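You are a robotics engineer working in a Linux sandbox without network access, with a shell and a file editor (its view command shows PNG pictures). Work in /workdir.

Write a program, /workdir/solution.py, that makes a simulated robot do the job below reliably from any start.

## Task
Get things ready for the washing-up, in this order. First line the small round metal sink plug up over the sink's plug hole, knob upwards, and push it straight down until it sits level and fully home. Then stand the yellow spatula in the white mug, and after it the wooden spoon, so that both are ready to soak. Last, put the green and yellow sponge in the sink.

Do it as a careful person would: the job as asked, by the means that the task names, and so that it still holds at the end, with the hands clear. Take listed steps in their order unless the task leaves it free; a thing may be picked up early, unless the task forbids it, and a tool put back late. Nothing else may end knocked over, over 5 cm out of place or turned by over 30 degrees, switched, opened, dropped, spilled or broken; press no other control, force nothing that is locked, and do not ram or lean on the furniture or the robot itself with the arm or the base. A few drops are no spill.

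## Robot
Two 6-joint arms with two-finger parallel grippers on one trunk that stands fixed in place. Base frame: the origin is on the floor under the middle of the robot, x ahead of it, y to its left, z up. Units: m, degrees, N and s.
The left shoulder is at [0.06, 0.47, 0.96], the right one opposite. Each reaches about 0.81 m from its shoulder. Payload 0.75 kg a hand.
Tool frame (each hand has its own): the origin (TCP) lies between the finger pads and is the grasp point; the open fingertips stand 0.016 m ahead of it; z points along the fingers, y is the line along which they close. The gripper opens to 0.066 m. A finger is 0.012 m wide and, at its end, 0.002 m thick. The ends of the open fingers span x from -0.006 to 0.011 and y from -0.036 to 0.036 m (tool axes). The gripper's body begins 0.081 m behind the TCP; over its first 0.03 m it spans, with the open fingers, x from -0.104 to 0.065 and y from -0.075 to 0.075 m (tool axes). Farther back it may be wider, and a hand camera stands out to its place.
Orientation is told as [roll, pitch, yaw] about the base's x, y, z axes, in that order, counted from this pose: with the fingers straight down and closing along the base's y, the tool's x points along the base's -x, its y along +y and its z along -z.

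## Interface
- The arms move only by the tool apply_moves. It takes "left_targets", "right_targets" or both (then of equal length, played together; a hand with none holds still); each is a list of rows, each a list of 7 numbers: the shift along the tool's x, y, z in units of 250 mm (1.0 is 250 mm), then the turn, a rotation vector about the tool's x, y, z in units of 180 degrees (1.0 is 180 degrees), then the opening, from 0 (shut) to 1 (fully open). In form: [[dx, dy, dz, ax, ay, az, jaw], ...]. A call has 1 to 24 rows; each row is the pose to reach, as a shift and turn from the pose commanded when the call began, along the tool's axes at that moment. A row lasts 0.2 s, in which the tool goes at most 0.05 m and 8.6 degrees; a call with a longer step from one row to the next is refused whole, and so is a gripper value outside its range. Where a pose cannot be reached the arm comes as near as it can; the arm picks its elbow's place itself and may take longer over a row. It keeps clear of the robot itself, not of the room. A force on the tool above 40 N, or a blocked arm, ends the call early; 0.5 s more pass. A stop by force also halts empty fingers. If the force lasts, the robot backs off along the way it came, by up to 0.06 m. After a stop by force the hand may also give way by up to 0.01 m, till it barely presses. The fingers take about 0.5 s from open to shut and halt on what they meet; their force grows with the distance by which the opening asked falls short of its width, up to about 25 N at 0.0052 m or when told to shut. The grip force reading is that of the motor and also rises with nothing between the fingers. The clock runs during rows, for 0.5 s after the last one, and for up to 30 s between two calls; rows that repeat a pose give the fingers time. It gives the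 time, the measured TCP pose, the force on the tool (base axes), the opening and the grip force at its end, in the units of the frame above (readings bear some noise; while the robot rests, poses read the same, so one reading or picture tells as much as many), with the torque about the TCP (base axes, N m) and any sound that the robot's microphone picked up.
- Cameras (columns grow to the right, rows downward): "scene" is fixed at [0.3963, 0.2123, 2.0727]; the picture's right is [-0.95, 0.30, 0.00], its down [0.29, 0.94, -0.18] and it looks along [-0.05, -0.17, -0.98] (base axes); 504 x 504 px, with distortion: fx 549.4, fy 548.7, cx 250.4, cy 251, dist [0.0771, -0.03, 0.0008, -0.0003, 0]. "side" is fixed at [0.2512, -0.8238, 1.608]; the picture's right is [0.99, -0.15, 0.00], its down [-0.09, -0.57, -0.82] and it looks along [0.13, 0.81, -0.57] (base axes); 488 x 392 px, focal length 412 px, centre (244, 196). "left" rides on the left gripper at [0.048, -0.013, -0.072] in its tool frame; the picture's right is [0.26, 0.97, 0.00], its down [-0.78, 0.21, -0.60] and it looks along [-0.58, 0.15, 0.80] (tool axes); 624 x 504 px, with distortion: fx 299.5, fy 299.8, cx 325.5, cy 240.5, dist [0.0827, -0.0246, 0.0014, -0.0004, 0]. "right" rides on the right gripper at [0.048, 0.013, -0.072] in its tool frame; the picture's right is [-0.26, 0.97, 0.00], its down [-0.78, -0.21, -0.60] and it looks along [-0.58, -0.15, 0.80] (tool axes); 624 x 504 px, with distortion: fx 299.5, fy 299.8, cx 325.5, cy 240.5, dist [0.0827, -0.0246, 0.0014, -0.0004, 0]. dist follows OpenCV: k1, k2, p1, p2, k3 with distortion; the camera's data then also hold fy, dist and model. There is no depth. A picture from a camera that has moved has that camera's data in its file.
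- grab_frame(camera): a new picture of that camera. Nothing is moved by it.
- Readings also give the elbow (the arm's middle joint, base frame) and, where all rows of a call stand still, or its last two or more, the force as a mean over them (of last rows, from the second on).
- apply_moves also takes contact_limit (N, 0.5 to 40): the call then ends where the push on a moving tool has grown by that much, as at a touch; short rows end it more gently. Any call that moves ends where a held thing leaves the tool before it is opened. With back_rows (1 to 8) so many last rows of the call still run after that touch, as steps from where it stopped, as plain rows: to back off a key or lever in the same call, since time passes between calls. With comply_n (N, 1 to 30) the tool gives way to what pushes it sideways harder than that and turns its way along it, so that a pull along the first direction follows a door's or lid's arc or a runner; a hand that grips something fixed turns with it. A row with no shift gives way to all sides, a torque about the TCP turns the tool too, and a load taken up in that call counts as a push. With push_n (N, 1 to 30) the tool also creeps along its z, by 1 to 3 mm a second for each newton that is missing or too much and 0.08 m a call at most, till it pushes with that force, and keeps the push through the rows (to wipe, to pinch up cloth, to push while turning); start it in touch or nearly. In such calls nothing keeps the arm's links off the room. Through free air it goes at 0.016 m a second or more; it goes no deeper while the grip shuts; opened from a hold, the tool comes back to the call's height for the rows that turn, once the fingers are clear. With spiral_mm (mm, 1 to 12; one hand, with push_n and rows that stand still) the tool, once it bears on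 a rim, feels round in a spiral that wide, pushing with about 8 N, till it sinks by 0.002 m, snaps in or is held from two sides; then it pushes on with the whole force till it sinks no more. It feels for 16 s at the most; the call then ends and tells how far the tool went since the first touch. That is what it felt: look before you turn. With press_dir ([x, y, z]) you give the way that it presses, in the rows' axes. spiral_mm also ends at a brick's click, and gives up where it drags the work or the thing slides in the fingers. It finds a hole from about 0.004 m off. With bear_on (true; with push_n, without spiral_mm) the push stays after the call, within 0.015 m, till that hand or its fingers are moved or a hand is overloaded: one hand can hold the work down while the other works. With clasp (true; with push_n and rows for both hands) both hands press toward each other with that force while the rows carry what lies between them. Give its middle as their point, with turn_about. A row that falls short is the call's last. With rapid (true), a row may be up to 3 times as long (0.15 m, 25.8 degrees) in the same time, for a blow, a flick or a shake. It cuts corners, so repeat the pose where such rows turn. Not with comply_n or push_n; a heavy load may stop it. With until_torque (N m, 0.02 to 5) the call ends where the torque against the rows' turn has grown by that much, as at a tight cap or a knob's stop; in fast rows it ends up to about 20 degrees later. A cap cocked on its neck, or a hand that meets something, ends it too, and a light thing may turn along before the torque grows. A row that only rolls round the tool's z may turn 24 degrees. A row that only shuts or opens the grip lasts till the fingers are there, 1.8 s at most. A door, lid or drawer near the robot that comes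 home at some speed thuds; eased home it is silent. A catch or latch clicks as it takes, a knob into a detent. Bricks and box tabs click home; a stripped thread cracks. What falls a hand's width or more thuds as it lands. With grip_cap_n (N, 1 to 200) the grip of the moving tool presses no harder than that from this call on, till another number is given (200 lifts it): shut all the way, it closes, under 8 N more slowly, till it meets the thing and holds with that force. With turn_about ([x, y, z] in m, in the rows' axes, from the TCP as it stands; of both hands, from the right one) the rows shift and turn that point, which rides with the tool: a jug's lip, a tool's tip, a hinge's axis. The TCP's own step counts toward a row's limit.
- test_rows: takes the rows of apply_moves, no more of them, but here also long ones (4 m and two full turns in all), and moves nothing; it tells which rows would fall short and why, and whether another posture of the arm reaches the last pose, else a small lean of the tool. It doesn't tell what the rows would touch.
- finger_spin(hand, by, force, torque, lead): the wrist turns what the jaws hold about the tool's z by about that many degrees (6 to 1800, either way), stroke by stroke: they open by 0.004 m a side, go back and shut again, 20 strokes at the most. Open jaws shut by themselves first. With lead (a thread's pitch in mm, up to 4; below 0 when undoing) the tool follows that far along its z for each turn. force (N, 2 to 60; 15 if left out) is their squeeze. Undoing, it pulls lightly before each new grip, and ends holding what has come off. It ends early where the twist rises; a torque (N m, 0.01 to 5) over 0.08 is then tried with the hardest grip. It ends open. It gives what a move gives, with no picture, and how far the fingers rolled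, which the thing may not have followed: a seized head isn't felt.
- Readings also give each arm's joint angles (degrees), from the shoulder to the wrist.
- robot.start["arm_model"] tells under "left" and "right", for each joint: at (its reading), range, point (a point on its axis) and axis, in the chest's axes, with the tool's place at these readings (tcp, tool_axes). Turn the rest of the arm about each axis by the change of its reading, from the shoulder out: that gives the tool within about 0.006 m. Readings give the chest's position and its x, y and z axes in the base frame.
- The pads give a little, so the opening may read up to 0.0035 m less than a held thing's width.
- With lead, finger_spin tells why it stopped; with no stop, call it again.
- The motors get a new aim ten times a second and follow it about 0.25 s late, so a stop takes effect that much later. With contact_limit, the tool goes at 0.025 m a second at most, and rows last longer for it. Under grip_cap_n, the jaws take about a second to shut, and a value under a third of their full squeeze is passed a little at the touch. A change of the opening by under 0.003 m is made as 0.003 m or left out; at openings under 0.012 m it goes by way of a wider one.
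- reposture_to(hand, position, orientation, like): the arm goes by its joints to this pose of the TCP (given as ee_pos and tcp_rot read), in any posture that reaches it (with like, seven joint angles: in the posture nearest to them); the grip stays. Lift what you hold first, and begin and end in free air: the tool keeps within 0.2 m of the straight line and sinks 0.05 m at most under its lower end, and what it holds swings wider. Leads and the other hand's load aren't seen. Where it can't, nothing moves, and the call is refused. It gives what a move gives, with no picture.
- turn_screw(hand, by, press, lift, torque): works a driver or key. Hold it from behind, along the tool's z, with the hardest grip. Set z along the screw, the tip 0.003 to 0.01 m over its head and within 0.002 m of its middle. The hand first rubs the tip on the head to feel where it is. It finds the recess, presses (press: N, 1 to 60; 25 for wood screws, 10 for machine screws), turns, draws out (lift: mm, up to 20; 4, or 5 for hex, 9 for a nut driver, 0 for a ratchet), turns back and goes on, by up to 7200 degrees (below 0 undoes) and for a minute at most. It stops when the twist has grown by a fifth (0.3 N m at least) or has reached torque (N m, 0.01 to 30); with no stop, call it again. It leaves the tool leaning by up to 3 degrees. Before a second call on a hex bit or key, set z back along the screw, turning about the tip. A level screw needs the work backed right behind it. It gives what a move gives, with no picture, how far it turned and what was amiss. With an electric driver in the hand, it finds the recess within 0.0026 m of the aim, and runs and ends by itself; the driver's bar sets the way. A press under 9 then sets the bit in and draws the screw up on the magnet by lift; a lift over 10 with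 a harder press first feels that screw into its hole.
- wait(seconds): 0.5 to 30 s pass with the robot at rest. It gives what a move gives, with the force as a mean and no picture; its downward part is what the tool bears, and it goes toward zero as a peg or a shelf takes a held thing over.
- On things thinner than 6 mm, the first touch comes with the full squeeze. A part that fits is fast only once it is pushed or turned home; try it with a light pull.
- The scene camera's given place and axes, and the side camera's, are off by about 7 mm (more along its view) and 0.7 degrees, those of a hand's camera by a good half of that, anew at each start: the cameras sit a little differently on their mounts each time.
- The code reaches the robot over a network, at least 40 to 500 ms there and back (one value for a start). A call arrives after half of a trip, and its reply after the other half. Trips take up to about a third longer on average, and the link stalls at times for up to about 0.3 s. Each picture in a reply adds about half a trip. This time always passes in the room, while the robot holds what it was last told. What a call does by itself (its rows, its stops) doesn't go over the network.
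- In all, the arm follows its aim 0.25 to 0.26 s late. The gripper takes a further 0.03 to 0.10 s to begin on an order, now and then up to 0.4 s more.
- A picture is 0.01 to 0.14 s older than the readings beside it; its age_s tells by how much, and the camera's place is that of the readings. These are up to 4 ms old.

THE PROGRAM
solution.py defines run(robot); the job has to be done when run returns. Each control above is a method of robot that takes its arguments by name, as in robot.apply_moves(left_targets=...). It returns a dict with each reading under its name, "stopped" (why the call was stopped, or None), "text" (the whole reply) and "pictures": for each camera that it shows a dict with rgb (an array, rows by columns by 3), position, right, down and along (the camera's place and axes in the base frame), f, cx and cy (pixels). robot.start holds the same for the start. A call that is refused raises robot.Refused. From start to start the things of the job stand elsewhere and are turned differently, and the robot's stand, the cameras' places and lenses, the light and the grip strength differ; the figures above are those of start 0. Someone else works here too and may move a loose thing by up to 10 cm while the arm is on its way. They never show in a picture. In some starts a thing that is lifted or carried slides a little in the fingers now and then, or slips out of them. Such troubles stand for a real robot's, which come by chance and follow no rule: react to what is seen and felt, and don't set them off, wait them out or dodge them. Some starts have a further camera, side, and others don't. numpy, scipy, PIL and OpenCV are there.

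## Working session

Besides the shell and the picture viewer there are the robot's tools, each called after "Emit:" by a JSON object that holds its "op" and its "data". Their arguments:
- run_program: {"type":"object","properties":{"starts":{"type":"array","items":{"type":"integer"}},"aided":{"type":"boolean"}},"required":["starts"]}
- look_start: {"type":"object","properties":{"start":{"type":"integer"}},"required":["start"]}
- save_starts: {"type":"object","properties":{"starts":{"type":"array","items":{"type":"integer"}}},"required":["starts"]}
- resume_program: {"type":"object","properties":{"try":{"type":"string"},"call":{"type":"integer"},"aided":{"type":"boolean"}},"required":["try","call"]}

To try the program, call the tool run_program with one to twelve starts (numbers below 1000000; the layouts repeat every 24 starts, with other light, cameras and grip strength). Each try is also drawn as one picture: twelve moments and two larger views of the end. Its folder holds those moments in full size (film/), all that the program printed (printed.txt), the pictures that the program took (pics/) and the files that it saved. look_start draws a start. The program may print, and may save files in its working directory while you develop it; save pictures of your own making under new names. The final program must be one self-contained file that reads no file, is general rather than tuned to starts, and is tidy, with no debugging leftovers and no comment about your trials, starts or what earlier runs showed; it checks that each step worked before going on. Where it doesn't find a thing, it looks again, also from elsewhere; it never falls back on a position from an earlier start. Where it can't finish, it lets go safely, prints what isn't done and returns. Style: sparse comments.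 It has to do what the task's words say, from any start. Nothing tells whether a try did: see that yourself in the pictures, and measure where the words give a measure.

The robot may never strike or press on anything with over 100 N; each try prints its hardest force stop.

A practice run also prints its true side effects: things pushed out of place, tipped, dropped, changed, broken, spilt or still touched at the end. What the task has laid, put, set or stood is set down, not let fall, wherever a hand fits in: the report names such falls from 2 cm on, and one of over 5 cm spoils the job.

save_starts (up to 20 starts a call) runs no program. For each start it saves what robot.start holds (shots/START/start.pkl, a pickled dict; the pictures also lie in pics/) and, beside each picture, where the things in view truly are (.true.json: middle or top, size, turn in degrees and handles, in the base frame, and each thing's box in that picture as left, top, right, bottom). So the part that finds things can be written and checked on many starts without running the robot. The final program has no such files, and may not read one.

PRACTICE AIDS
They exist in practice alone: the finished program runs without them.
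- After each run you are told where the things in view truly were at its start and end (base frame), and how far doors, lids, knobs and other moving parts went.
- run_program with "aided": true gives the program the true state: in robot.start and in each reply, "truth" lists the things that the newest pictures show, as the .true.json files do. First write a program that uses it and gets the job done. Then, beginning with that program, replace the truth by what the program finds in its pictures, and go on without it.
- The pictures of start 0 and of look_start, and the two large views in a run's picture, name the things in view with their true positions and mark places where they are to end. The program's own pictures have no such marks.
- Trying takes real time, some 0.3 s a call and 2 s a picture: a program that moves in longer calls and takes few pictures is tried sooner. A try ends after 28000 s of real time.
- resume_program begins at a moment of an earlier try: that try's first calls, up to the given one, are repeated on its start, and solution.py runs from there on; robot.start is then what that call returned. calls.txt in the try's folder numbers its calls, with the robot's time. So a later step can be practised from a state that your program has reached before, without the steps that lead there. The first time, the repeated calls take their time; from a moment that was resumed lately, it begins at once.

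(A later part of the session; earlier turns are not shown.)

```bash
cd /workdir && cat src/c_room.py src/d_job.py
```

```text
# ---------------------------------------------------------------- keeping clear of the room

# Balls (x, y, z, radius) that cover the shut finger on the tool's +y side, and the rest of the hand.
FINGER_BALLS = np.array([[3, 1, 9, 6], [2, 6, -4, 11], [0, 9, -20, 14], [10, 15, -42, 13], [-14, 15, -42, 13],
                         [10, 20, -62, 14], [-18, 20, -62, 14]]) / 1000
HAND_BALLS = np.array([[x, y, -88, 20] for x in (-17, 6) for y in (-58, -30, 0, 30, 58)]
                      + [[52, -11, -86, 20], [52, 11, -86, 20], [35, 0, -115, 22], [-55, 0, -125, 25],
                         [-95, -12, -118, 36], [-95, 12, -118, 36], [-8, 0, -135, 40], [-8, 0, -190, 46]]) / 1000
# The tap and the kettle as upright posts (x, y from the plug hole, radius, foot, top).
FITTINGS = np.array([[0.02, 0, 0.02, 1.11, 1.22], [0.06, 0, 0.03, 1.19, 1.28], [0.13, 0, 0.05, 1.19, 1.28],
                     [0.2, 0, 0.06, 0.9, 1.24], [0.047, 0.476, 0.092, 0.9, 0.96], [0.047, 0.476, 0.078, 0.9, 1.16],
                     [0.047, 0.375, 0.032, 0.9, 1.15], [-0.05, 0.423, 0.02, 0.9, 0.96]])


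class Room:
    def __init__(self, hole):
        self.hole = hole
        self.loose = {}

    def inset(self, P):
        """How far points lie inside the sink's walls, seen from above."""
        x, y = P[..., 0] - self.hole[0], P[..., 1] - self.hole[1]
        return np.minimum(np.minimum(x + 0.205, 0.135 - x), 0.154 - np.abs(y))

    def on_top(self, P):
        d = P - self.hole
        return (d[..., 0] > -0.35) & (d[..., 1] < 0.62) & (self.inset(P) < 0)

    def exposure(self, P):
        """Grows with the length of a way that a load goes high, or near the worktop's open edges."""
        inward = np.minimum(P[:, 0] - self.hole[0] + 0.35, self.hole[1] + 0.62 - P[:, 1])
        height = np.maximum(P[:, 2] - TOP, 0)
        return (0.01 + 0.05 * height + 1 / (1 + np.exp(inward / (0.008 + 0.1 * height)))).sum()

    def above(self, balls):
        """Clearance from the worktop, the sink and the wall cupboards."""
        P, r = balls[:, :3], balls[:, 3]
        inset, z = self.inset(P), P[:, 2]
        d = np.where(inset > 0, np.minimum(np.hypot(inset, np.maximum(z - TOP, 0)), z - FLOOR), z - TOP)
        cupboard = np.maximum(self.hole[0] - 0.1 - P[:, 0], 1.38 - z)
        return (np.minimum(d, cupboard) - r).min()

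    def beside(self, balls, but=()):
        """Clearance from what stands on the worktop."""
        posts = np.vstack([FITTINGS + np.r_[self.hole[:2], 0, 0, 0]]
                          + [posts for thing, posts in self.loose.items() if thing not in but])
        out = norm(balls[:, None, :2] - posts[:, :2], axis=-1) - posts[:, 2]
        over = np.maximum(balls[:, None, 2] - posts[:, 4], posts[:, 3] - balls[:, None, 2])
        d = np.hypot(np.maximum(out, 0), np.maximum(over, 0)) + np.minimum(np.maximum(out, over), 0)
        return (d - balls[:, None, 3]).min()


def placed(balls, p, R):
    return np.c_[p + balls[:, :3] @ R.T, balls[:, 3]]


def body(arm, q, width):
    """The balls of the fingers, and those of the hand and the forearm."""
    p, R = arm.pose(q)
    elbow, wrist = arm.chain(q)[3][2:4]
    finger = FINGER_BALLS + [0, width / 2, 0, 0]
    forearm = np.c_[elbow + (wrist - elbow) * np.linspace(0, 1, 8)[:, None], np.full(8, 0.035)]
    return placed(np.vstack([finger, finger * [1, -1, 1, 1]]), p, R), np.vstack([placed(HAND_BALLS, p, R), forearm])


# ---------------------------------------------------------------- looking and moving about

# Ways to leave a pose or to come to it: so far up, and so far back toward the shoulder.
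RETREATS = [(0, 0), (0.06, 0), (0.06, 0.036), (0.01, 0.07), (0.13, 0), (0.07, 0.1), (0.13, 0.08), (0.21, 0),
            (0.13, 0.16), (0.21, 0.125), (0.025, 0), (0.025, -0.05), (0.07, -0.06), (0.13, -0.07)]


class Work:
    """Looking for things and moving among them."""

    def __init__(self, robot):
        self.robot = robot
        self.shared = {"reading": robot.start}
        self.left, self.right = Arm(robot, "left", self.shared), Arm(robot, "right", self.shared)
        self.places = {}
        self.room = None
        self.tone = None

    def other(self, arm):
        return self.right if arm is self.left else self.left

    def gauge(self, arm, but=(), coming=()):
        """A function that gives the clearance of the arm and its load, also from the other's coming postures."""
        width, other = arm.read("width"), self.other(arm)
        others = np.vstack([np.vstack(body(other, q, other.read("width")) + (other.load(q),))
                            for q in (other.q, *coming)])

        def clearance(q):
            balls = np.vstack(body(arm, q, width) + (arm.load(q),))
            apart = (norm(balls[:, None, :3] - others[:, :3], axis=-1) - balls[:, 3:] - others[:, 3]).min()
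            return min(self.room.above(balls), self.room.beside(balls, but), apart - 0.02)

        return clearance

    def ways(self, arm, p, R):
        """Paths of joint angles to a pose: the shorter first, or with a load the less exposed."""
        q0 = arm.q
        p0, R0 = arm.pose(q0)
        starts, ends, offset = [], [], arm.error(q0)[:3]
        for up, back in RETREATS:
            a, b = (P + up * UP - back * unit(at(P - arm.shoulder, 0)) for P in (p0, p))
            starts.append((up + abs(back), [q0] + (arm.line(a, R0, (p0, R0)) if up else [])))
            ends.append((up + abs(back), [arm.solve(b, R)] + (arm.line(p, R, (b, R)) if up else [])))
        rated = []
        for (first, start), (last, end) in product(starts, ends):
            path = start + arm.arc(end[0], start[-1]) + end[1:]
            if (min(map(arm.spare, path)) > min(0, arm.spare(q0)) - 0.01
                    and np.abs(np.diff(path, axis=0)).max() < rad(25)):
                cost = first + last
                if arm.thing:
                    poses = [arm.chain(q)[:2] for q in path]
                    cost = self.room.exposure(np.array([P + E @ arm.held[0] + offset for P, E in poses]))
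                rated.append((cost, path))
        return [path for _, path in sorted(rated, key=lambda r: r[0])]

    def route(self, arm, p, R):
        """The first way to a pose with enough room, else the roomiest, and by how much it falls short."""
        clearance = self.gauge(arm)
        enough = 0.03 if arm.fixes else 0.055
        ends = clearance(arm.q) - 0.003, clearance(arm.solve(p, R)) - 0.003
        best = None, -1.0
        for path in self.ways(arm, p, R):
            gone = np.cumsum(np.r_[0, norm(np.diff([arm.chain(q)[0] for q in path], axis=0), axis=1)])
            need = np.minimum(enough, np.minimum(ends[0] + 0.25 * gone, ends[1] + 0.25 * (gone[-1] - gone)))
            margin = 0.0
            for q, n in zip(path, need):
                margin = min(margin, clearance(q) - n)
                if margin < best[1] + 0.002:
                    break
            if margin > best[1] + 0.002:
                best = path[1:], margin
            if best[1] > -0.002:
                break
        return best

    def travel(self, arm, p, R, tol=None):
        """Goes to a pose round what stands in the way; ends early if the load is lost."""
        laden = arm.holds()
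        for _ in range(3):
            path, margin = self.route(arm, p, R)
            if margin < -0.026:
                break
            stop = arm.follow(path) or (tol and arm.settle(p, R, tol))
            if not stop or laden != arm.holds():
                return
        raise Trouble("no clear way for the " + arm.hand + " arm")

    def park(self, arm):
        p, R = np.array([0.24, 0.52 * arm.side, 1.12]), aim(0)
        if norm(arm.pose()[0] - p) < 0.03:
            return
        if self.room:
            self.travel(arm, p, R)
        else:
            arm.follow(arm.arc(arm.solve(p, R)))

    def vantages(self, arm, target, sights, off=22, coming=()):
        """Free poses from which the hand's camera has the target so many degrees off the fingers' direction."""
        clearance = self.gauge(arm, coming=coming)
        for distance, tilt, yaw, roll in sights:
            sight = aim(bearing(target - arm.shoulder) + rad(yaw), rad(tilt)) @ rz(rad(roll))
            R = sight @ ry(rad(off))
            p = target - distance * sight[:, 2] - R @ [0.048, 0, -0.072]
            q = arm.solve(p, R)
            if arm.spare(q) > 0.1 and clearance(q) > (0.03 if arm.fixes else 0.06):
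                yield p, R, q

    def overview(self):
        view = View(self.robot.grab_frame(camera="scene")["pictures"]["scene"])
        view.tone = self.tone
        for arm in (self.left, self.right):
            for ball in np.vstack(body(arm, arm.q, arm.read("width"))):
                u, v = view.project(ball[:3])
                cv2.circle(view.free, (int(u), int(v)), int(ball[3] * view.K[0, 0] / norm(ball[:3] - view.p)), 0, -1)
        return view

    def stone(self):
        return Grid(self.room.hole + [-0.33, 0.21, 0], self.room.hole + [0.1, 0.6, 0], 0.002)

    def look(self, arm, fix=True):
        view = arm.look(fix)
        if arm.tone is None:
            arm.tone = stone_tone(view, self.stone())
        view.tone = self.tone if arm.tone is None else arm.tone
        return view

    def begin(self):
        for arm in (self.left, self.right):
            self.park(arm)
        for _ in range(3):
            self.left.call("wait", seconds=0.5)
            scene = self.shared["scene"] = self.overview()
            score, p, _ = HOLE.search(scene, Grid((0.35, -0.6), (0.9, 0.25), 0.002), FLOOR)
            if score > HOLE.least:
                break
        else:
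            raise Trouble("the plug hole is not to be seen")
        self.room = Room(HOLE.refine(scene, p, 0, 0.0002)[0])
        self.tone = scene.tone = stone_tone(scene, self.stone())
        for thing in (MUG, SPONGE, SPATULA, SPOON, PLUG):
            self.spot(thing, scene)

    def calibrate(self, arm, count):
        """Learns the errors of the arm's readings from views of the open worktop."""
        target = at(self.room.hole + [-0.24, 0.3 if arm is self.right else 0.42, 0], TOP)
        tried = []
        for _ in range(count + 3):
            sights = product((0.27, 0.34), (37, 22, 52, 67), (0, 35, -35, 70, -70), (0,))
            poses = [v for v in self.vantages(arm, target, sights) if all(norm(v[2] - q) > 0.1 for q in tried)]
            if len(arm.fixes) >= count or not poses:
                break
            p, R, q = max(poses, key=lambda v: arm.doubt(v[2]).trace()) if arm.fixes else poses[0]
            tried.append(q)
            self.travel(arm, p, R)
            self.look(arm)
        if len(arm.fixes) < 2:
            raise Trouble("the " + arm.hand + " camera can't be tied to the scene")

    def note(self, thing, p, angle):
        self.places[thing] = p, angle
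        if thing is MUG:
            handle = [[*(p + r * heading(angle))[:2], 0.012, TOP, TOP + 0.085] for r in (0.05, 0.066)]
            posts = [[p[0], p[1], 0.041, TOP, RIM]] + handle
        elif thing is PLUG:
            posts = [[p[0], p[1], 0.034, p[2], p[2] + 0.01], [p[0], p[1], 0.01, p[2], p[2] + 0.028]]
        else:
            top = p[2] + thing.height + thing.thick + 0.003
            posts = [[x, y, r, p[2], top] for x, y, _, r in thing.balls(p, rz(angle))]
        self.room.loose[thing] = np.array(posts)

    def forget(self, thing):
        self.places.pop(thing, None)
        self.room.loose.pop(thing, None)

    def spot(self, thing, view, near=None):
        """Looks for a thing in one view, round a place or anywhere on the worktop and in the sink."""
        hole, span = self.room.hole, thing.length / 2 + 0.02
        if near is None:
            grid = Grid(hole + [-0.36 - span, -0.55, 0], hole + [0.25, 0.62 + span, 0], thing.step)
        else:
            grid = Grid(near - 0.14 - span, near + 0.14 + span, thing.step)
        P, found = grid.points(0), []
        close = np.ones(grid.shape, bool) if near is None else norm(P - at(near, 0), axis=-1) < 0.14
        if thing is PLUG:
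            close &= norm(P - at(hole, 0), axis=-1) > 0.015
        if thing is SPONGE and SPATULA in self.room.loose and SPATULA not in self.places:
            view.hide(np.vstack([circles(at(post, post[4]), [(post[2] + 0.01, 0, 0)])[0]
                                 for post in np.r_[self.room.loose[SPATULA], self.room.loose[MUG][:1]]]))
        if thing in (PLUG, SPONGE) and MUG in self.places:
            close &= norm(P - at(self.places[MUG][0], 0), axis=-1) > 0.065
        opening = self.room.inset(P + (view.p - P) * (TOP - FLOOR) / (view.p[2] - FLOOR)) > -0.01
        for z, allowed in ((TOP, self.room.on_top(P)), (FLOOR, opening & (self.room.inset(P) > 0.01))):
            if (allowed & close).any() and (near is None or abs(near[2] - z) < 0.05):
                found.append(thing.search(view, grid, z, allowed & close))
        score, p, angle = max(found, key=lambda f: f[0], default=(0, None, None))
        if score < thing.least:
            return False
        fine, turned, fits, seen = thing.refine(view, p, angle, 0.0002)
        if seen < 0.7:
            return False
        if norm(fine - p) < 0.012 and fits > 0.3:
            p, angle = fine, turned
        self.note(thing, p, handle_side(view, p) if thing is MUG else angle)
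        return True

    def confirm(self, thing, view, slack=0.001):
        """Measures a thing anew where it was last seen; part of it may be hidden."""
        old, angle = self.places[thing]
        span = thing.length / 2 + 0.045
        grid = Grid(old - span, old + span, 0.002)
        score, p, angle = thing.search(view, grid, old[2], norm(grid.points(old[2]) - old, axis=-1) < 0.02, angle)
        fine, angle, fits, seen = thing.refine(view, p, angle, slack)
        if score < 0.85 * thing.least * max(seen, 0.6) or fits < 0.3 or norm(fine - p) > 0.012:
            return False
        self.note(thing, fine if isinstance(thing, Round) else at(fine, old[2]), angle)
        return True

    def find(self, thing, arm):
        """Looks for a thing from above, then with the arms out of the way, then with a hand's camera."""
        for parked in (False, True):
            if parked:
                self.park(self.other(arm))
                self.park(arm)
            scene = self.overview()
            if thing in self.places and self.spot(thing, scene, self.places[thing][0]):
                return
            if parked and self.spot(thing, scene):
                return
        eye = self.other(arm) if arm.holds() else arm
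        eye.grip(OPEN)
        for x, y, z in ((-0.22, 0.3, TOP), (-0.22, 0.5, TOP), (-0.28, 0.1, TOP), (-0.28, -0.12, TOP), (-0.05, 0, FLOOR)):
            target = at(self.room.hole + [x, y, 0], z)
            pose = next(self.vantages(eye, target, product((0.34, 0.4), (37, 52, 67), (0, 30, -30), (0,))), None)
            if pose:
                self.travel(eye, *pose[:2])
                if self.spot(thing, self.look(eye)):
                    return
        raise Trouble("the " + thing.name + " is not to be seen")
```

```bash
cd /workdir && cat src/e_steps.py
```

```text
# ---------------------------------------------------------------- the job

TIP = np.array([0.0034, 0, 0.016])
PAD = np.array([0.0027, 0, 0.009])
CORNERS = np.array(list(product((0.0455, -0.0455), (0.0305, -0.0305), (0,))))
TRIES = 7
# Where along it a utensil is best held, and its tip's offset and its lean in the mug, away from the hand.
STANCE = {SPATULA: (0.14, 0.011, rad(9)), SPOON: (0.17, -0.008, rad(-10))}
# The least and the greatest opening with each thing between the fingers.
WIDTHS = {PLUG: (0.014, 0.024), SPATULA: (0.006, 0.019), SPOON: (0.006, 0.016), SPONGE: (0.003, 0.03)}


class Grasp:
    """The tool's pose in the axes of a lying thing, and the thing's pose in the tool's once it is held."""

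    def __init__(self, cost, p, R, opening, way, middle, axes):
        self.cost, self.p, self.R, self.opening, self.way = cost, p, R, opening, way
        self.held = R.T @ (middle - p), R.T @ axes

    def pose(self, foot, angle, back=0.0):
        return foot + rz(angle) @ (self.p + back * self.way), rz(angle) @ self.R


def handle_grasps(thing):
    for step, tilt, skew, opening, flip in product(range(-5, 9), range(24, -33, -8), (0, 7, -7, 14, -14),
                                                   (0.036, 0.027), (0, np.pi)):
        along = STANCE[thing][0] + 0.012 * step
        if along < thing.length - 0.035:
            spot = (thing.length / 2 - along) * heading(0)
            R, axes = aim(rad(skew), rad(tilt)) @ rz(flip), rz(rad(skew))
            gap = 0.005 * abs(np.sin(rad(tilt))) + 0.002 * (thing is SPOON)
            cost = 0.6 * abs(step) + abs(tilt - 22) / 10 + abs(skew) / 5 + (opening < 0.03) + 2 * flip + 2 * (tilt < 0)
            yield Grasp(cost, spot + gap * UP - R @ TIP, R, opening, UP, spot - axes @ spot + thing.height * UP, axes)


def corner_grasps(angle):
    """The sponge is as wide as the open hand, so it is pinched at a corner, rather a near one."""
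    for corner, tilt in product(CORNERS, (20, 12, 28, 4)):
        inward = unit(-np.sign(corner))
        R, spot = aim(bearing(inward), rad(tilt)), corner + 0.022 * inward
        yield Grasp(abs(tilt - 20) / 8 + (rz(angle) @ corner)[0] / 0.01, spot + 0.008 * UP - R @ TIP, R, OPEN, UP,
                    0.016 * UP, np.eye(3))


def upright(thing, held, tip, side, lean):
    """The tool's pose that has a utensil head down, leaning toward the heading side."""
    x = -np.cos(lean) * UP - np.sin(lean) * heading(side)
    z = np.sin(lean) * UP - np.cos(lean) * heading(side)
    R = np.c_[x, cross(z, x), z] @ held[1].T
    return tip - x * thing.length / 2 - R @ held[0], R


class Job(Work):
    def __init__(self, robot):
        super().__init__(robot)
        self.leaning = None
        self.failed = []

    # ---- picking up

    def choose(self, arm, thing, grasps, usable=bool):
        """The cheapest usable grasp, where a lack of room and a like one's failure cost too; or None."""
        best, least = None, np.inf
        for grasp in sorted(grasps, key=lambda g: g.cost):
            if grasp.cost >= least:
                break
            p, R = grasp.pose(*self.places[thing])
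            q, over = arm.solve(p, R), arm.solve(*grasp.pose(*self.places[thing], 0.065))
            spare = min(arm.spare(q), arm.spare(over))
            if spare < 0.01:
                continue
            fingers, rest = body(arm, q, grasp.opening)
            rest = np.vstack([rest, body(arm, over, grasp.opening)[1]])
            room = min(self.room.beside(fingers, (thing,)) + 0.012, self.room.beside(rest, (thing,)),
                       self.room.above(rest) - 0.008)
            if thing in STANCE:
                swung = thing.balls(p + R @ grasp.held[0], R @ grasp.held[1])
                room = min(room, self.room.beside(swung, (thing,)) + 0.018)
            failures = sum(t is thing and norm(turn_of(E.T @ grasp.R)) < rad(10) for t, E in self.failed)
            cost = grasp.cost + max(0, 0.02 - room) / 0.003 + max(0, 0.3 - spare) / 0.3 + 1.5 * failures
            if cost < least and room > -0.004 and usable(grasp):
                best, least = grasp, cost
        return best

    def approach(self, arm, thing, grasp, height):
        """Goes to a pose over a grasp, at this height if there is room for that, else lower."""
        clearance = self.gauge(arm)

        def merit(height):
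            q = arm.solve(*grasp.pose(*self.places[thing], height))
            return min(clearance(q), 0.03) + 0.1 * height - (arm.spare(q) < 0.01)

        height = max(np.linspace(min(height, 0.065), height, 9), key=merit)
        self.travel(arm, *grasp.pose(*self.places[thing], height))

    def take(self, arm, thing, grasp, heights):
        """Closes in on a thing, looking anew at each height, and shuts the fingers on it."""
        arm.grip(grasp.opening)
        for height in heights:
            far, old = height == heights[0], self.places[thing]
            if far:
                self.approach(arm, thing, grasp, height)
            elif arm.go(*grasp.pose(*old, height), 0.7, 0.003):
                return False
            view = self.look(arm, far and old[0][2] > TOP - 0.05)
            if not self.confirm(thing, view, 0.003 if thing is PLUG else 0.001):
                self.spot(thing, view, old[0])
                return False
        p, R = grasp.pose(*self.places[thing])
        stop = arm.go(*grasp.pose(*self.places[thing], heights[-1] / 3), 0.6, 0.002) or arm.lower(p, R, 0.001)
        least, most = WIDTHS[thing]
        if stop or not least < arm.grip(0) < most:
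            arm.grip(grasp.opening)
            arm.shift(0.07 * rz(self.places[thing][1]) @ grasp.way, 0.6)
            return False
        arm.thing, arm.held, arm.taken = thing, grasp.held, (p, R)
        return True

    def pick(self, arm, thing, grasp, heights):
        if grasp is None:
            raise Trouble("there is no room to take hold of the " + thing.name)
        if not self.take(arm, thing, grasp, heights):
            self.failed.append((thing, grasp.R))
            return False
        self.room.loose.pop(thing)
        if thing is SPONGE:
            self.draw_off_rim(arm)
        arm.shift(0.045 * UP, 0.5)
        return arm.holds()

    # ---- the plug

    def seat_axes(self, arm, level):
        """The tool's axes that have the plug level over the hole."""
        return rz(bearing(self.room.hole - arm.shoulder) - bearing(level[2])) @ level.T

    def knob_grasps(self, arm):
        """Grasps of the knob, rather upright ones, with which the arm reaches over the hole."""
        cost = 0
        for tilt in range(12, 48, 3):
            R = self.seat_axes(arm, aim(0, rad(tilt)).T)
            q = arm.solve(self.room.hole + 0.022 * UP - R @ PAD, R)
            if q[2] > rad(52) and q[4] > rad(21):
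                for yaw in range(-105, 121, 15):
                    R = aim(bearing(self.places[PLUG][0] - arm.shoulder) + rad(yaw), rad(tilt))
                    yield Grasp(cost + abs(yaw) / 20, 0.022 * UP - R @ PAD, R, 0.056, -R[:, 2], np.zeros(3), np.eye(3))
                cost += 0.6

    def plug_offset(self, view, hole, near, span):
        """The hole's place by its flange, and the plug's offset from it if the plug is seen."""
        fine, _, fits, _ = HOLE.refine(view, hole, 0, 0.002)
        if fits > 0.4:
            hole = fine
        score, p = PLUG.match(view, at(near, hole[2]), span)
        return hole, p - hole if score > 0.2 else None

    def seat(self, arm):
        hole, level = self.room.hole, arm.held[1]
        ahead, R = heading(bearing(hole - arm.shoulder)), self.seat_axes(arm, level)
        way = [hole + 0.05 * UP + 0.08 * R[:, 1] - 0.03 * ahead]
        if arm.pose()[0][2] > TOP:
            way.insert(0, at(hole + [-0.14, 0.03, 0], TOP + 0.03))
        for foot in way:
            self.travel(arm, foot - R @ arm.held[0], R, 0.005)
            if not arm.holds():
                return False
        view = self.look(arm, False)
        score, p, _ = HOLE.search(view, Grid(hole - 0.08, hole + 0.08, 0.0015), FLOOR)
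        if score > HOLE.least and norm(p - hole) < 0.02:
            hole = HOLE.refine(view, p, 0, 0.004)[0]
        p = PLUG.match(view, view.tool_p + view.tool_R @ arm.held[0], 0.008)[1]
        arm.held = view.tool_R.T @ (PLUG.refine(view, p, 0, 0.003)[0] - view.tool_p), level
        goal, creep = hole - R @ arm.held[0] + 0.0005 * ahead, 0.001 * ahead
        arm.go(goal + 0.035 * UP, R, 0.7)
        for count in range(4):
            if count:
                arm.go(goal + 0.009 * UP, R, 0.4, 0.005)
            arm.lower(goal, R, 0.002)
            if not arm.holds():
                return False
            view = self.look(arm, False)
            hole, off = self.plug_offset(view, hole, view.tool_p + view.tool_R @ arm.held[0], 0.007)
            if off is None or norm(off + creep) < 0.0026:
                break
            goal = at(view.tool_p - 0.7 * (off + creep), goal[2])
        arm.press()
        arm.grip(0.04)
        self.note(PLUG, hole, 0.0)
        arm.shift(-0.07 * R[:, 2], 0.6)
        arm.grip(0.056)
        return True

    def plug(self):
        arm, near = self.right, False
        self.calibrate(arm, 4)
        for count in range(TRIES):
            if not near:
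                self.find(PLUG, arm)
            heights = (0.06,) if near else (0.14, 0.06)
            near = False
            if self.pick(arm, PLUG, self.choose(arm, PLUG, self.knob_grasps(arm)), heights) and self.seat(arm):
                hole = self.places[PLUG][0]
                hole, off = self.plug_offset(self.look(arm, False), hole, hole, 0.05)
                if off is not None:
                    self.note(PLUG, hole + off, 0.0)
                    if norm(off) < 0.004 + 0.0003 * count:
                        return
                    near = True
        raise Trouble("the plug is not home")

    # ---- the utensils

    def stages(self, thing, held, side):
        """The tool's poses over the mug, inside its rim and on its bottom."""
        _, off, lean = STANCE[thing]
        tip = self.places[MUG][0] + off * heading(side)
        return [upright(thing, held, tip + (z - TOP) * UP, side, a)
                for z, a in ((RIM + 0.03, 0), (RIM - 0.035, 0), (BOTTOM - 0.002, lean))]

    def postures(self, thing, held, side):
        poses = self.stages(thing, held, side)
        p, R = poses[-1]
        return [self.left.solve(*pose) for pose in poses + [(p - 0.07 * R[:, 2], R)]]

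    def side_for(self, thing, held):
        """The heading along which the hand has most room to come to the mug, or None."""
        arm, rated = self.left, []
        ahead = bearing(self.places[MUG][0] - arm.shoulder)
        for yaw in (25, 35, 45, 60, 75, -25, -35, -50):
            side = ahead + rad(yaw)
            postures = self.postures(thing, held, side)
            balls = np.vstack([np.vstack(body(arm, q, 0.04)) for q in postures])
            room = min(self.room.above(balls), self.room.beside(balls, (thing,)))
            if room > 0.006 and min(map(arm.spare, postures)) > 0.03:
                askew = abs(wrap(side - self.leaning)) if thing is SPOON and self.leaning is not None else 0
                rated.append((abs(yaw - 30) / 40 + max(0, 0.025 - room) / 0.008 + askew, side))
        return min(rated)[1] if rated else None

    def watch(self, side, coming=()):
        """Brings the right camera to where it has the mug and what is above it in view, across the heading side."""
        target = at(self.places[MUG][0], 1.05)
        best = np.degrees(side - bearing(target - self.right.shoulder)) + 68
        sights = sorted(product(np.arange(0.31, 0.6, 0.03), (60, 66), range(-20, 41, 10), (-90, 90)),
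                        key=lambda s: s[0] / 0.05 + s[1] / 12 + abs(s[2] - best) / 12)
        pose = next(self.vantages(self.right, target, sights, 56, coming), None)
        if pose is None:
            raise Trouble("there is no place from which to watch the mug")
        self.right.grip(OPEN)
        self.travel(self.right, *pose[:2])

    def mask_mug(self, view):
        mug = self.places[MUG][0]
        wall = circles(mug, [(0.042, 0, 0), (0.042, 0.095, 0)])[0]
        view.hide(wall[(wall - mug) @ at(view.p - mug, 0) > 0])
        return view

    def insert(self, thing, again=True):
        arm = self.left
        self.spot(MUG, self.overview(), self.places[MUG][0])
        side = self.side_for(thing, arm.held)
        if side is None:
            return False
        self.travel(arm, *self.stages(thing, arm.held, side)[0])
        if not arm.holds():
            return False
        self.look(arm)
        self.watch(side, self.postures(thing, arm.held, side))
        for stage, tries in enumerate((5, 3, 3)):
            for count in range(tries):
                if stage or count:
                    arm.go(*self.stages(thing, arm.held, side)[stage], 0.4, 0.002 if stage < 2 else None)
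                view = self.look(self.right)
                if not arm.holds():
                    return False
                if stage == 0 and not self.confirm(MUG, view, 0.004):
                    old = self.places[MUG][0]
                    if not self.spot(MUG, view, old) or norm(self.places[MUG][0] - old) > 0.02:
                        self.park(self.right)
                        return again and self.insert(thing, False)
                p, R = arm.pose()
                middle, axes, score = thing.in_air(self.mask_mug(view), p + R @ arm.held[0], R @ arm.held[1],
                                                   p + R @ TIP, 0.0 if stage else 0.044)
                if score < 0.15:
                    if stage == 0:
                        return False
                    break
                arm.held = R.T @ (middle - p), R.T @ axes
                goal, E = self.stages(thing, arm.held, side)[stage]
                off = thing.axis(middle, axes, 0.0) - thing.axis(goal + E @ arm.held[0], E @ arm.held[1], 0.0)
                near = off[2] < 0.005 if stage == 2 else norm(off[:2]) < 0.004
                if near and norm(turn_of(E @ R.T)) < rad(6):
                    break
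        arm.grip(0.045)
        self.forget(thing)
        arm.shift(-0.07 * arm.pose()[1][:, 2], 0.5)
        return True

    def stands(self, thing, views):
        mug = self.places[MUG][0]
        middle, axes, score = thing.in_mug([self.mask_mug(view) for view in views], mug)
        if score < 0.45:
            return False
        self.room.loose[thing] = np.array([[x, y, r + 0.008, z - 0.015, z + 0.015]
                                           for x, y, z, r in thing.balls(middle, axes) if z > RIM])
        if thing is SPATULA:
            self.leaning = bearing(thing.axis(middle, axes, 0.12) - mug)
        return True

    def landed_in_mug(self, thing):
        """A second look at the mug, with the left hand out of the way."""
        self.room.loose[thing] = np.array([[*self.places[MUG][0][:2], 0.08, RIM, TOP + thing.length]])
        self.park(self.left)
        self.find(MUG, self.left)
        self.watch(0.0)
        self.forget(thing)
        return self.stands(thing, [self.look(self.right), self.overview()])

    def handy_place(self, thing, grasp):
        """The tool's pose that lays a utensil where it is easy to take, or None."""
        for yaw, x, y in product((-60, -90, -30, 0, 30, 90), (-0.27, -0.3, -0.22), (0.35, 0.25, 0.45, 0.15)):
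            foot = at(self.room.hole + [x, y, 0], TOP)
            p, R = grasp.pose(foot, rad(yaw))
            q, balls = self.left.solve(p, R), thing.balls(foot, rz(rad(yaw)))
            if (self.left.spare(q) > 0.15 and self.room.on_top(balls[:, :3] - [0.015, 0, 0]).all()
                    and self.room.beside(np.vstack([balls, *body(self.left, q, 0.04)]), (thing,)) > 0.025):
                return p, R
        return None

    def stand(self, thing):
        arm, heights = self.left, (0.12, 0.036)
        self.park(self.right)
        self.calibrate(arm, 3)
        for _ in range(TRIES):
            self.park(self.right)
            self.find(thing, arm)
            self.find(MUG, arm)
            grasp = self.choose(arm, thing, handle_grasps(thing), lambda g: self.side_for(thing, g.held) is not None)
            if grasp is None:
                grasp = self.choose(arm, thing, handle_grasps(thing), lambda g: self.handy_place(thing, g))
                if self.pick(arm, thing, grasp, heights):
                    arm.taken = self.handy_place(thing, grasp) or arm.taken
            elif self.pick(arm, thing, grasp, heights):
                if self.insert(thing):
                    arm.grip(OPEN)
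                    if self.stands(thing, [self.look(self.right), self.look(arm), self.overview()]):
                        return
                by_mug = norm((arm.pose()[0] - self.places[MUG][0])[:2]) < 0.16
                if by_mug and not arm.holds() and self.landed_in_mug(thing):
                    return
            self.put_back(arm)
        raise Trouble("the " + thing.name + " does not stand in the mug")

    # ---- the sponge

    def draw_off_rim(self, arm):
        """Foam can catch under the sink's rim, and comes free only sideways."""
        foot, angle = self.places[SPONGE]
        corners = foot + CORNERS @ rz(angle).T - self.room.hole
        inside = np.c_[corners[:, 0] + 0.258, 0.206 - np.abs(corners[:, 1])]
        front, side = inside[inside.min(1).argmax()]
        if min(front, side) > 0 and foot[2] > TOP - 0.05:
            away = -heading(0) if front < side else np.sign(foot[1] - self.room.hole[1]) * heading(np.pi / 2)
            step = (0.036 + min(front, side, 0.025)) * away
            p, R = arm.pose()
            for shift in (0.007 * UP, 0.007 * UP + step, 0.025 * UP + 0.3 * step):
                arm.go(p + shift, R, 0.4)

    def spot_in_sink(self, arm, held):
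        """The tool's pose that sets the sponge on the sink's floor, clear of the plug and the walls."""
        rated = []
        for x, y, yaw in product((-0.115, -0.1, -0.085, -0.07), (-0.08, -0.055, -0.03, 0.03, 0.055, 0.08),
                                 (0, 25, -25, 50, -50, 75, -75)):
            foot = at(self.room.hole + [x, y, 0], FLOOR)
            R = rz(bearing(foot - arm.shoulder) + rad(yaw) - bearing(held[1][2])) @ held[1].T
            p = foot + 0.016 * UP - R @ held[0]
            q = arm.solve(p, R)
            if np.hypot(x, y) > 0.108 and arm.spare(q) > 0.1:
                rest = body(arm, q, OPEN)[1]
                rated.append((min(self.room.above(rest), self.room.beside(rest), 0.04) - abs(yaw) / 5000, p, R))
        room, p, R = max(rated, key=lambda r: r[0], default=(0, None, None))
        return (p, R) if room > 0.005 else None

    def lay(self, arm):
        p, R = self.spot_in_sink(arm, arm.held)
        self.travel(arm, p + 0.04 * UP, R)
        if arm.holds():
            arm.lower(p, R, 0)
        if not arm.holds():
            return False
        arm.grip(OPEN)
        self.note(SPONGE, at(p + R @ arm.held[0], FLOOR), bearing(R @ arm.held[1][:, 0]))
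        arm.go(p + 0.1 * UP, R, 0.6)
        self.park(arm)
        return True

    def sponge(self):
        arm, laid = self.right, False
        self.park(self.left)
        for _ in range(TRIES + 1):
            self.find(SPONGE, arm)
            foot, angle = self.places[SPONGE]
            grasp = self.choose(arm, SPONGE, corner_grasps(angle), lambda g: self.spot_in_sink(arm, g.held))
            if foot[2] < TOP - 0.05 and (laid or grasp is None or norm(foot - self.room.hole) < 0.09):
                return
            laid = self.pick(arm, SPONGE, grasp, (0.13, 0.07, 0.036)) and self.lay(arm)
        raise Trouble("the sponge is not in the sink")

    # ---- giving up

    def put_back(self, arm):
        if arm.holds():
            p, R = arm.taken
            self.travel(arm, p + 0.04 * UP, R)
            arm.go(p, R, 0.4)
            arm.grip(min(OPEN, arm.read("width") + 0.025))
            arm.shift(0.08 * UP, 0.6)

    def leave(self):
        for arm in (self.right, self.left):
            try:
                self.put_back(arm)
                self.park(arm)
            except (Trouble, self.robot.Refused) as trouble:
                print("The", arm.hand, "arm stays where it is:", trouble)


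def run(robot):
    job = Job(robot)
    steps = [("plug in the plug hole", job.plug), ("spatula in the mug", lambda: job.stand(SPATULA)),
             ("wooden spoon in the mug", lambda: job.stand(SPOON)), ("sponge in the sink", job.sponge)]
    try:
        job.begin()
        while steps:
            steps[0][1]()
            steps.pop(0)
    except (Trouble, robot.Refused) as trouble:
        print("Stopped:", trouble)
    job.leave()
    print("Not done: " + ", ".join(name for name, _ in steps) if steps else "All done.")
```

```bash
cd /workdir && cat src/dev.py sm.sh sub.py; cat x11.py
```

```text
# ---- dev hooks
import sys, pickle as _pk, os as _os, time as _time
np.set_printoptions(precision=4, suppress=True, linewidth=200)
_LOG=open('log.txt','w'); _VIEWS=[]; _W=[]
def log(*a): print(*a,file=_LOG,flush=True)
def keep(tag,v):
    d=dict(v.__dict__); d.pop('grey',None); d['free']=np.packbits(d['free']>0.5); d['tag']=tag; d['rgb']=cv2.imencode('.png',v.rgb)[1]
    _pk.dump(d,open(f'view_{len(_VIEWS):03d}.pkl','wb')); _VIEWS.append(tag); return len(_VIEWS)-1
def _truth(r):
    for t in r.get('truth') or []:
        if t['name'] in ('kitchen sink plug hole','plug','spatula','wooden spoon','sponge','mug'):
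            k=(tuple(t.get('centre',t.get('top'))),t.get('yaw'),t.get('tilt'))
            if _TR.get(t['name'])!=k: _TR[t['name']]=k; log('      TRUE',t['name'],*k)
_TR={}
_look=Work.look
def _look2(self,arm,*a,**k):
    p0,R0=arm.pose(); v=_look(self,arm,*a,**k); v.q=arm.q; v.other=self.other(arm).pose(); v.held=(self.left.held,self.right.held); v.places={t.name:p for t,p in self.places.items()}; v.width=arm.read('width'); v.truth=dict(_TR)
    log('  view',keep(arm.hand,v),arm.hand,'t',self.shared['reading']['time'],'' if arm.mounted else 'UNMOUNTED','fixed',v.fixed,'tcp',v.tool_p,'innov',np.round((v.tool_p-p0)*1000,1),np.round(np.degrees(turn_of(v.tool_R@R0.T)),1)); return v
Work.look=_look2
_ov=Work.overview
def _ov2(self):
    if not _W:
        _W.append(self); g=self.robot.grab_frame
        def g2(**k): r=g(**k); _truth(r); return r
        try: self.robot.grab_frame=g2
        except Exception: pass
    v=_ov(self); v.places={t.name:p for t,p in self.places.items()}; v.truth=dict(_TR); log('  view',keep('scene',v),'scene'); return v
Work.overview=_ov2
_follow=Arm.follow
_MV=[]
def _follow2(self,path,*a,**k):
    path=list(path); q0=self.q; s=_follow(self,path,*a,**k); _MV.append(dict(hand=self.hand,q0=q0,goal=path[-1],n=len(path),q=self.q,F=self.read('contact_force'),T=self.read('ft_torque'),stop=s,t=self.shared['reading']['time'],shoulder=self.shoulder)); _pk.dump(_MV,open('mv.pkl','wb')); p,R=self.chain(path[-1])[:2]; p1,R1=self.chain(self.q)[:2]
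    log('    mv',self.hand[0],self.shared['reading']['time'],'n',len(path),'to',np.round(self.pose()[0],4),'err',np.round((p1-p)*1000,1),'%.1f'%np.degrees(norm(turn_of(R1@R.T))),'q',np.degrees(self.q).round().astype(int),'F',np.round(self.read('contact_force')).astype(int),'w',self.read('width'),s or '')
    return s
Arm.follow=_follow2
_call=Arm.call
def _call2(self,name,**a):
    r=_call(self,name,**a)
    for l in r.get('text','').split('\n'):
        if not l.startswith(('time','left','right','chest','truth','stops so far','(the force','force is')) and l.strip(): log('      |',l[:200])
    if sys._getframe(2).f_code.co_name=='press': log('      pressF',self.read('contact_force'))
    if r.get('stopped'): log('  STOP',self.hand,r['time'],r['stopped'])
    return r
Arm.call=_call2
def _wrap(cls,name,fmt):
    f=getattr(cls,name)
    def g(self,*a,**k):
        r=f(self,*a,**k); t=fmt(self,a,r)
        if t: log('  ',name,t)
        return r
    setattr(cls,name,g)
_deg=lambda a:'%.0f'%np.degrees(a) if a is not None else None
for _c in (Round,Plug,Long):
    _wrap(_c,'search',lambda s,a,r:'%s %.2f %s %s'%(s.name,r[0],r[1],_deg(r[2])))
for _c in (Round,Long):
    _wrap(_c,'refine',lambda s,a,r:'%s %s %s fits %.2f seen %.2f'%(s.name,r[0],_deg(r[1]),r[2],r[3]))
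_wrap(Long,'in_air',lambda s,a,r:'%s %.2f tip %s up %s moved %s %.1f'%(s.name,r[2],s.axis(r[0],r[1],0.),-r[1][:,0],np.round(a[2].T@(r[0]-a[1])*1000,1),np.degrees(turn_of(a[2].T@r[1])[1])))
_wrap(Long,'in_mug',lambda s,a,r:'%s %.2f tip %s lean %.0f toward %.0f'%(s.name,r[2],np.round((s.axis(r[0],r[1],0.)-a[1])*1000),np.degrees(np.arccos(-r[1][2,0])),np.degrees(bearing(-r[1][:,0]))))
_wrap(Arm,'grip',lambda s,a,r:'%s %s -> %s force %s'%(s.hand,a,r,s.read('grip_force')) if a[0]<0.06 else '')
_wrap(Arm,'press',lambda s,a,r:'PUSH at %s'%s.pose()[0])
_wrap(Job,'choose',lambda s,a,r:r and '%s cost %.1f p %s tilt %.0f yaw %.0f open %s'%(a[1].name,r.cost,r.p,np.degrees(np.arccos(-r.R[2,2])),np.degrees(bearing(r.R[:,1])-np.pi/2),r.opening))
_wrap(Job,'plug_offset',lambda s,a,r:'%s %s'%(r[0],None if r[1] is None else np.round(r[1]*1000,1)))
_wrap(Plug,'match',lambda s,a,r:'%.2f %s span %s'%(r[0],r[1],a[2]) if a[2]!=0.008 else '')
_wrap(Work,'route',lambda s,a,r:'%s margin %.3f'%(a[0].hand,r[1]))
for _n in ('pick','seat','insert','stands','confirm','spot'):
    _wrap(Job,_n,lambda s,a,r:'=> %s'%r if r else '=> FAILED')

import atexit as _ae
_run=run
def run(robot):
    t=_time.process_time(); _run(robot); log('cpu',_time.process_time()-t)
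#!/bin/bash
# key events of a run
grep -n -E "STOP|  (pick|seat|insert|stands|choose|grip) |confirm => FAILED|\| |plug_offset" runs/$1/log.txt | grep -v -E "grip (left|right) \(0\.0[2-5]" | cut -c1-${2:-130}
def sub(f,a,b):
    f='src/'+f+'.py'; s=open(f).read(); assert s.count(a)==1,(f,a,s.count(a)); open(f,'w').write(s.replace(a,b))
def cut(f,a,z,b):
    f='src/'+f+'.py'; s=open(f).read(); assert s.count(a)==1,(f,a,s.count(a)); i=s.index(a); j=s.index(z,i+1); open(f,'w').write(s[:i]+b+s[j:])
import re,glob,numpy as np
np.set_printoptions(precision=1,suppress=True)
for r in sorted([f[:-8] for f in glob.glob('runs/0[3-9]*/log.txt')]):
    hole=None; out=[]; plug=None
    for l in open(r+'/log.txt'):
        m=re.search(r'TRUE kitchen sink plug hole \(([^)]*)\)',l)
        if m: hole=np.array(eval(m.group(1)))
        m=re.search(r'TRUE plug \(([^)]*)\)',l)
        if m: plug=np.array(eval(m.group(1)))
        if 'PUSH' in l: out.append('PUSH')
        m=re.search(r'plug_offset \[[^\]]*\] \[([^\]]*)\]',l)
        if m and hole is not None:
            e=np.array([float(x) for x in m.group(1).split()])[:2]
            out.append('t(%2.0f,%2.0f) m(%4.1f,%4.1f)'%(*((plug-hole)[:2]*1000),*e))
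    print(r[5:],' '.join(out))
```

```bash
cd /workdir && cp -r src src_bak5 && cat y1.py && python3 y1.py | tail -40; python3 x11.py | grep -E "^03[67]" | cut -c1-200; python3 -c "import pyflakes" ; awk 'length>120{print FILENAME": "FNR}' src/[a-e]_*.py
```

```text
import re,glob,numpy as np
for f in sorted(glob.glob('runs/0[2-9]*/log.txt')):
    L=open(f).read().split('\n'); hole=None; cur=None
    for i,l in enumerate(L):
        m=re.search(r'TRUE kitchen sink plug hole \(([^)]*)\)',l)
        if m: hole=np.array(eval(m.group(1)))
        m=re.search(r'choose (\w+)',l)
        if m: cur=m.group(1)
        if 'STOP' in l and 'left the tool' in l and hole is not None:
            mv=[x for x in L[i:i+3] if ' mv ' in x]
            if not mv: continue
            p=np.array([float(x) for x in re.search(r'to \[([^\]]*)\]',mv[0]).group(1).split()])
            nm={'spoon':'wooden spoon'}.get(cur,cur)
            t=[x for x in L[i:i+40] if 'TRUE '+nm+' (' in x]
            e=np.array(eval(re.search(r'\(([^)]*)\)',t[0]).group(1))) if t else np.zeros(3)
            print(f[5:-8].ljust(12),cur.ljust(8),'edge %.3f h %.3f'%(p[0]-hole[0]+0.35,p[2]-0.91),'-> moved',np.round(e[:2]-p[:2],3),'z %.3f'%e[2],t[0].split(')')[1] if t else '')
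025_start19  spoon    edge 0.063 h 0.215 -> moved [0.014 0.039] z 0.918  -96.0 0
025_start19  sponge   edge 0.118 h 0.153 -> moved [-0.053  0.021] z 0.929  None None
025_start19  sponge   edge 0.082 h 0.153 -> moved [ 0.033 -0.063] z 0.931  None None
025_start19  sponge   edge 0.129 h 0.169 -> moved [-0.064  0.008] z 0.929  None None
025_start19  sponge   edge 0.108 h 0.163 -> moved [0.012 0.063] z 0.930  None None
025_start19  sponge   edge 0.130 h 0.166 -> moved [-0.072 -0.012] z 0.930  None None
025_start19  sponge   edge 0.114 h 0.151 -> moved [-0.027  0.012] z 0.930  None None
025_start4   spatula  edge 0.187 h 0.061 -> moved [-0.025  0.024] z 0.913  -64.0 0
025_start4   spatula  edge 0.123 h 0.194 -> moved [ 0.01  -0.011] z 0.913  -61.0 0
025_start6   spoon    edge 0.159 h 0.216 -> moved [-0.019 -0.019] z 0.918  -93.0 1
025_start6   spoon    edge 0.131 h 0.137 -> moved [-0.008 -0.012] z 0.918  -78.0 13
029_start13  sponge   edge 0.256 h 0.040 -> moved [-0.133 -0.074] z 0.930  None None
029_start19  plug     edge 0.067 h 0.074 -> moved [-0.002  0.008] z 0.925  -167.0 3
029_start19  spatula  edge 0.080 h 0.150 -> moved [0.035 0.027] z 0.913  -90.0 0
030_start0   plug     edge 0.311 h -0.088 -> moved [ 0.018 -0.015] z 0.753  -8.0 0
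030_start17  plug     edge 0.220 h 0.059 -> moved [ 0.116 -0.016] z 0.753  -70.0 0
030_start21  spatula  edge 0.116 h 0.124 -> moved [-0.019 -0.005] z 0.913  -86.0 0
030_start21  spoon    edge 0.047 h 0.062 -> moved [-0.011 -0.01 ] z 0.918  -87.0 0
032_start17  spoon    edge 0.072 h 0.094 -> moved [-0.006 -0.012] z 0.918  -93.0 13
033_start43  plug     edge 0.290 h -0.090 -> moved [0.013 0.001] z 0.753  169.0 0
033_start44  spoon    edge 0.121 h 0.066 -> moved [-0.022  0.008] z 0.918  76.0 0
033_start47  plug     edge 0.287 h -0.067 -> moved [-0.018 -0.006] z 0.753  -13.0 0
036_start50  spoon    edge 0.083 h 0.138 -> moved [-0.013 -0.003] z 0.918  -92.0 13
036_start53  plug     edge 0.051 h 0.072 -> moved [0.006 0.001] z 0.923  120.0 0
036_start58  plug     edge 0.141 h 0.072 -> moved [-0.054  0.015] z 0.926  -98.0 4
037_start60  plug     edge 0.050 h 0.075 -> moved [0.002 0.01 ] z 0.923  -97.0 0
037_start61  spoon    edge 0.070 h 0.195 -> moved [-0.083 -0.09 ] z 0.028  -123.0 157
036_start48 t(-2, 1) m(-1.4, 1.1) PUSH t(-1, 1) m(-2.9, 1.2)
036_start49 t(-1,-2) m(-2.5,-0.5) PUSH t( 1,-1) m(-1.6,-1.4)
036_start50 t(-2, 0) m(-2.0, 1.5) PUSH t( 0, 1) m( 0.3, 2.2)
036_start51 t(-2, 0) m(-3.6,-0.5) t( 0,-1) m(-0.9,-1.0) PUSH t( 1, 0) m( 0.1,-0.6)
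036_start52 t(-2, 0) m(-0.8, 0.2) PUSH t(-3, 0) m(-3.6,-1.4)
036_start53 t( 0,-1) m(-2.7,-1.6) PUSH t( 1,-1) m(-0.7,-2.2)
036_start54 t(-2,-1) m(-1.8,-0.3) PUSH t(-3,-2) m(-2.6,-3.0) t(-2, 2) m(-0.7, 2.4) t(-2,-1) m( 3.0,-0.6) t(-3,-1) m(-2.5, 0.3) PUSH t(-3,-1) m(-5.0,-1.5) t( 0, 1) m( 2.1, 0.3) t(-3, 1) m(-2.1, 1.0) PU
036_start55 t(-4,-1) m(-5.2, 0.1) t(-2, 0) m(-3.3, 0.2) PUSH t(-2, 0) m(-3.6, 2.0) t(-2,-2) m(-3.5,-1.2) t(-1,-2) m(-2.1,-1.9) PUSH t( 0,-2) m(-1.7,-0.5)
036_start56 t(-2, 0) m(-1.4,-0.0) PUSH t( 0, 0) m(-0.5,-1.7)
036_start57 t(-3, 1) m(-5.3, 0.7) t( 0, 0) m( 0.5, 0.2) PUSH t( 1, 1) m(-1.2,-0.4)
036_start58 t(-2, 3) m(-1.7, 3.0) t(-2, 0) m(-3.9,-0.3) t(-1,-1) m(-0.0,-1.8) PUSH t(-1,-1) m(-1.3,-2.7)
036_start59 t(-2,-3) m(-0.1,-3.4) t(-2,-1) m(-0.2,-1.5) PUSH t(-2, 0) m(-1.2, 0.3)
037_start60 t( 2, 3) m(-1.0, 1.1) PUSH t( 1, 3) m(-0.4, 1.8)
037_start61 t(-3, 2) m(-2.8, 0.7) PUSH t(-2, 2) m(-0.9, 1.9)
037_start62 t(-2,-2) m(-2.3,-2.9) t(-1, 0) m(-1.1,-1.2) PUSH t(-1, 0) m(-1.2,-1.0)
037_start63 t(-3, 0) m(-2.1, 0.3) PUSH t(-1, 1) m(-1.5,-0.9)
037_start64 t(11, 1) m( 6.3, 0.5) t( 9, 1) m( 4.5, 0.5) t( 7, 2) m( 2.9, 2.1) t( 6, 1) m( 3.9, 2.4) PUSH t( 2,-2) m( 2.2,-1.7)
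037_start65 t(-2,-2) m(-2.8,-1.9) PUSH t(-2,-1) m(-3.8,-1.6) t(-2,-2) m(-1.9,-1.4) PUSH t(-1,-1) m(-2.3,-1.8)
037_start66 t(-1,-2) m(-2.1,-2.1) PUSH t( 2, 0) m( 0.7,-0.3)
037_start67 t( 1,-1) m( 1.2, 0.6) PUSH t( 1,-1) m( 1.0,-0.5)
037_start68 t(-1, 1) m(-1.7, 1.3) PUSH t( 0, 1) m(-0.4, 1.3)
037_start69 t( 3,-1) m( 1.2,-0.6) PUSH t( 4, 0) m( 2.6,-0.1)
037_start70 t(-1, 0) m( 0.5, 0.8) PUSH t( 0, 0) m(-0.1,-0.6)
037_start71 t(-1,-1) m(-2.0,-0.8) PUSH t( 0,-1) m(-0.9,-1.4)
src/d_job.py: 233Traceback (most recent call last):
  File "<string>", line 1, in <module>
    import pyflakes
ModuleNotFoundError: No module named 'pyflakes'
```

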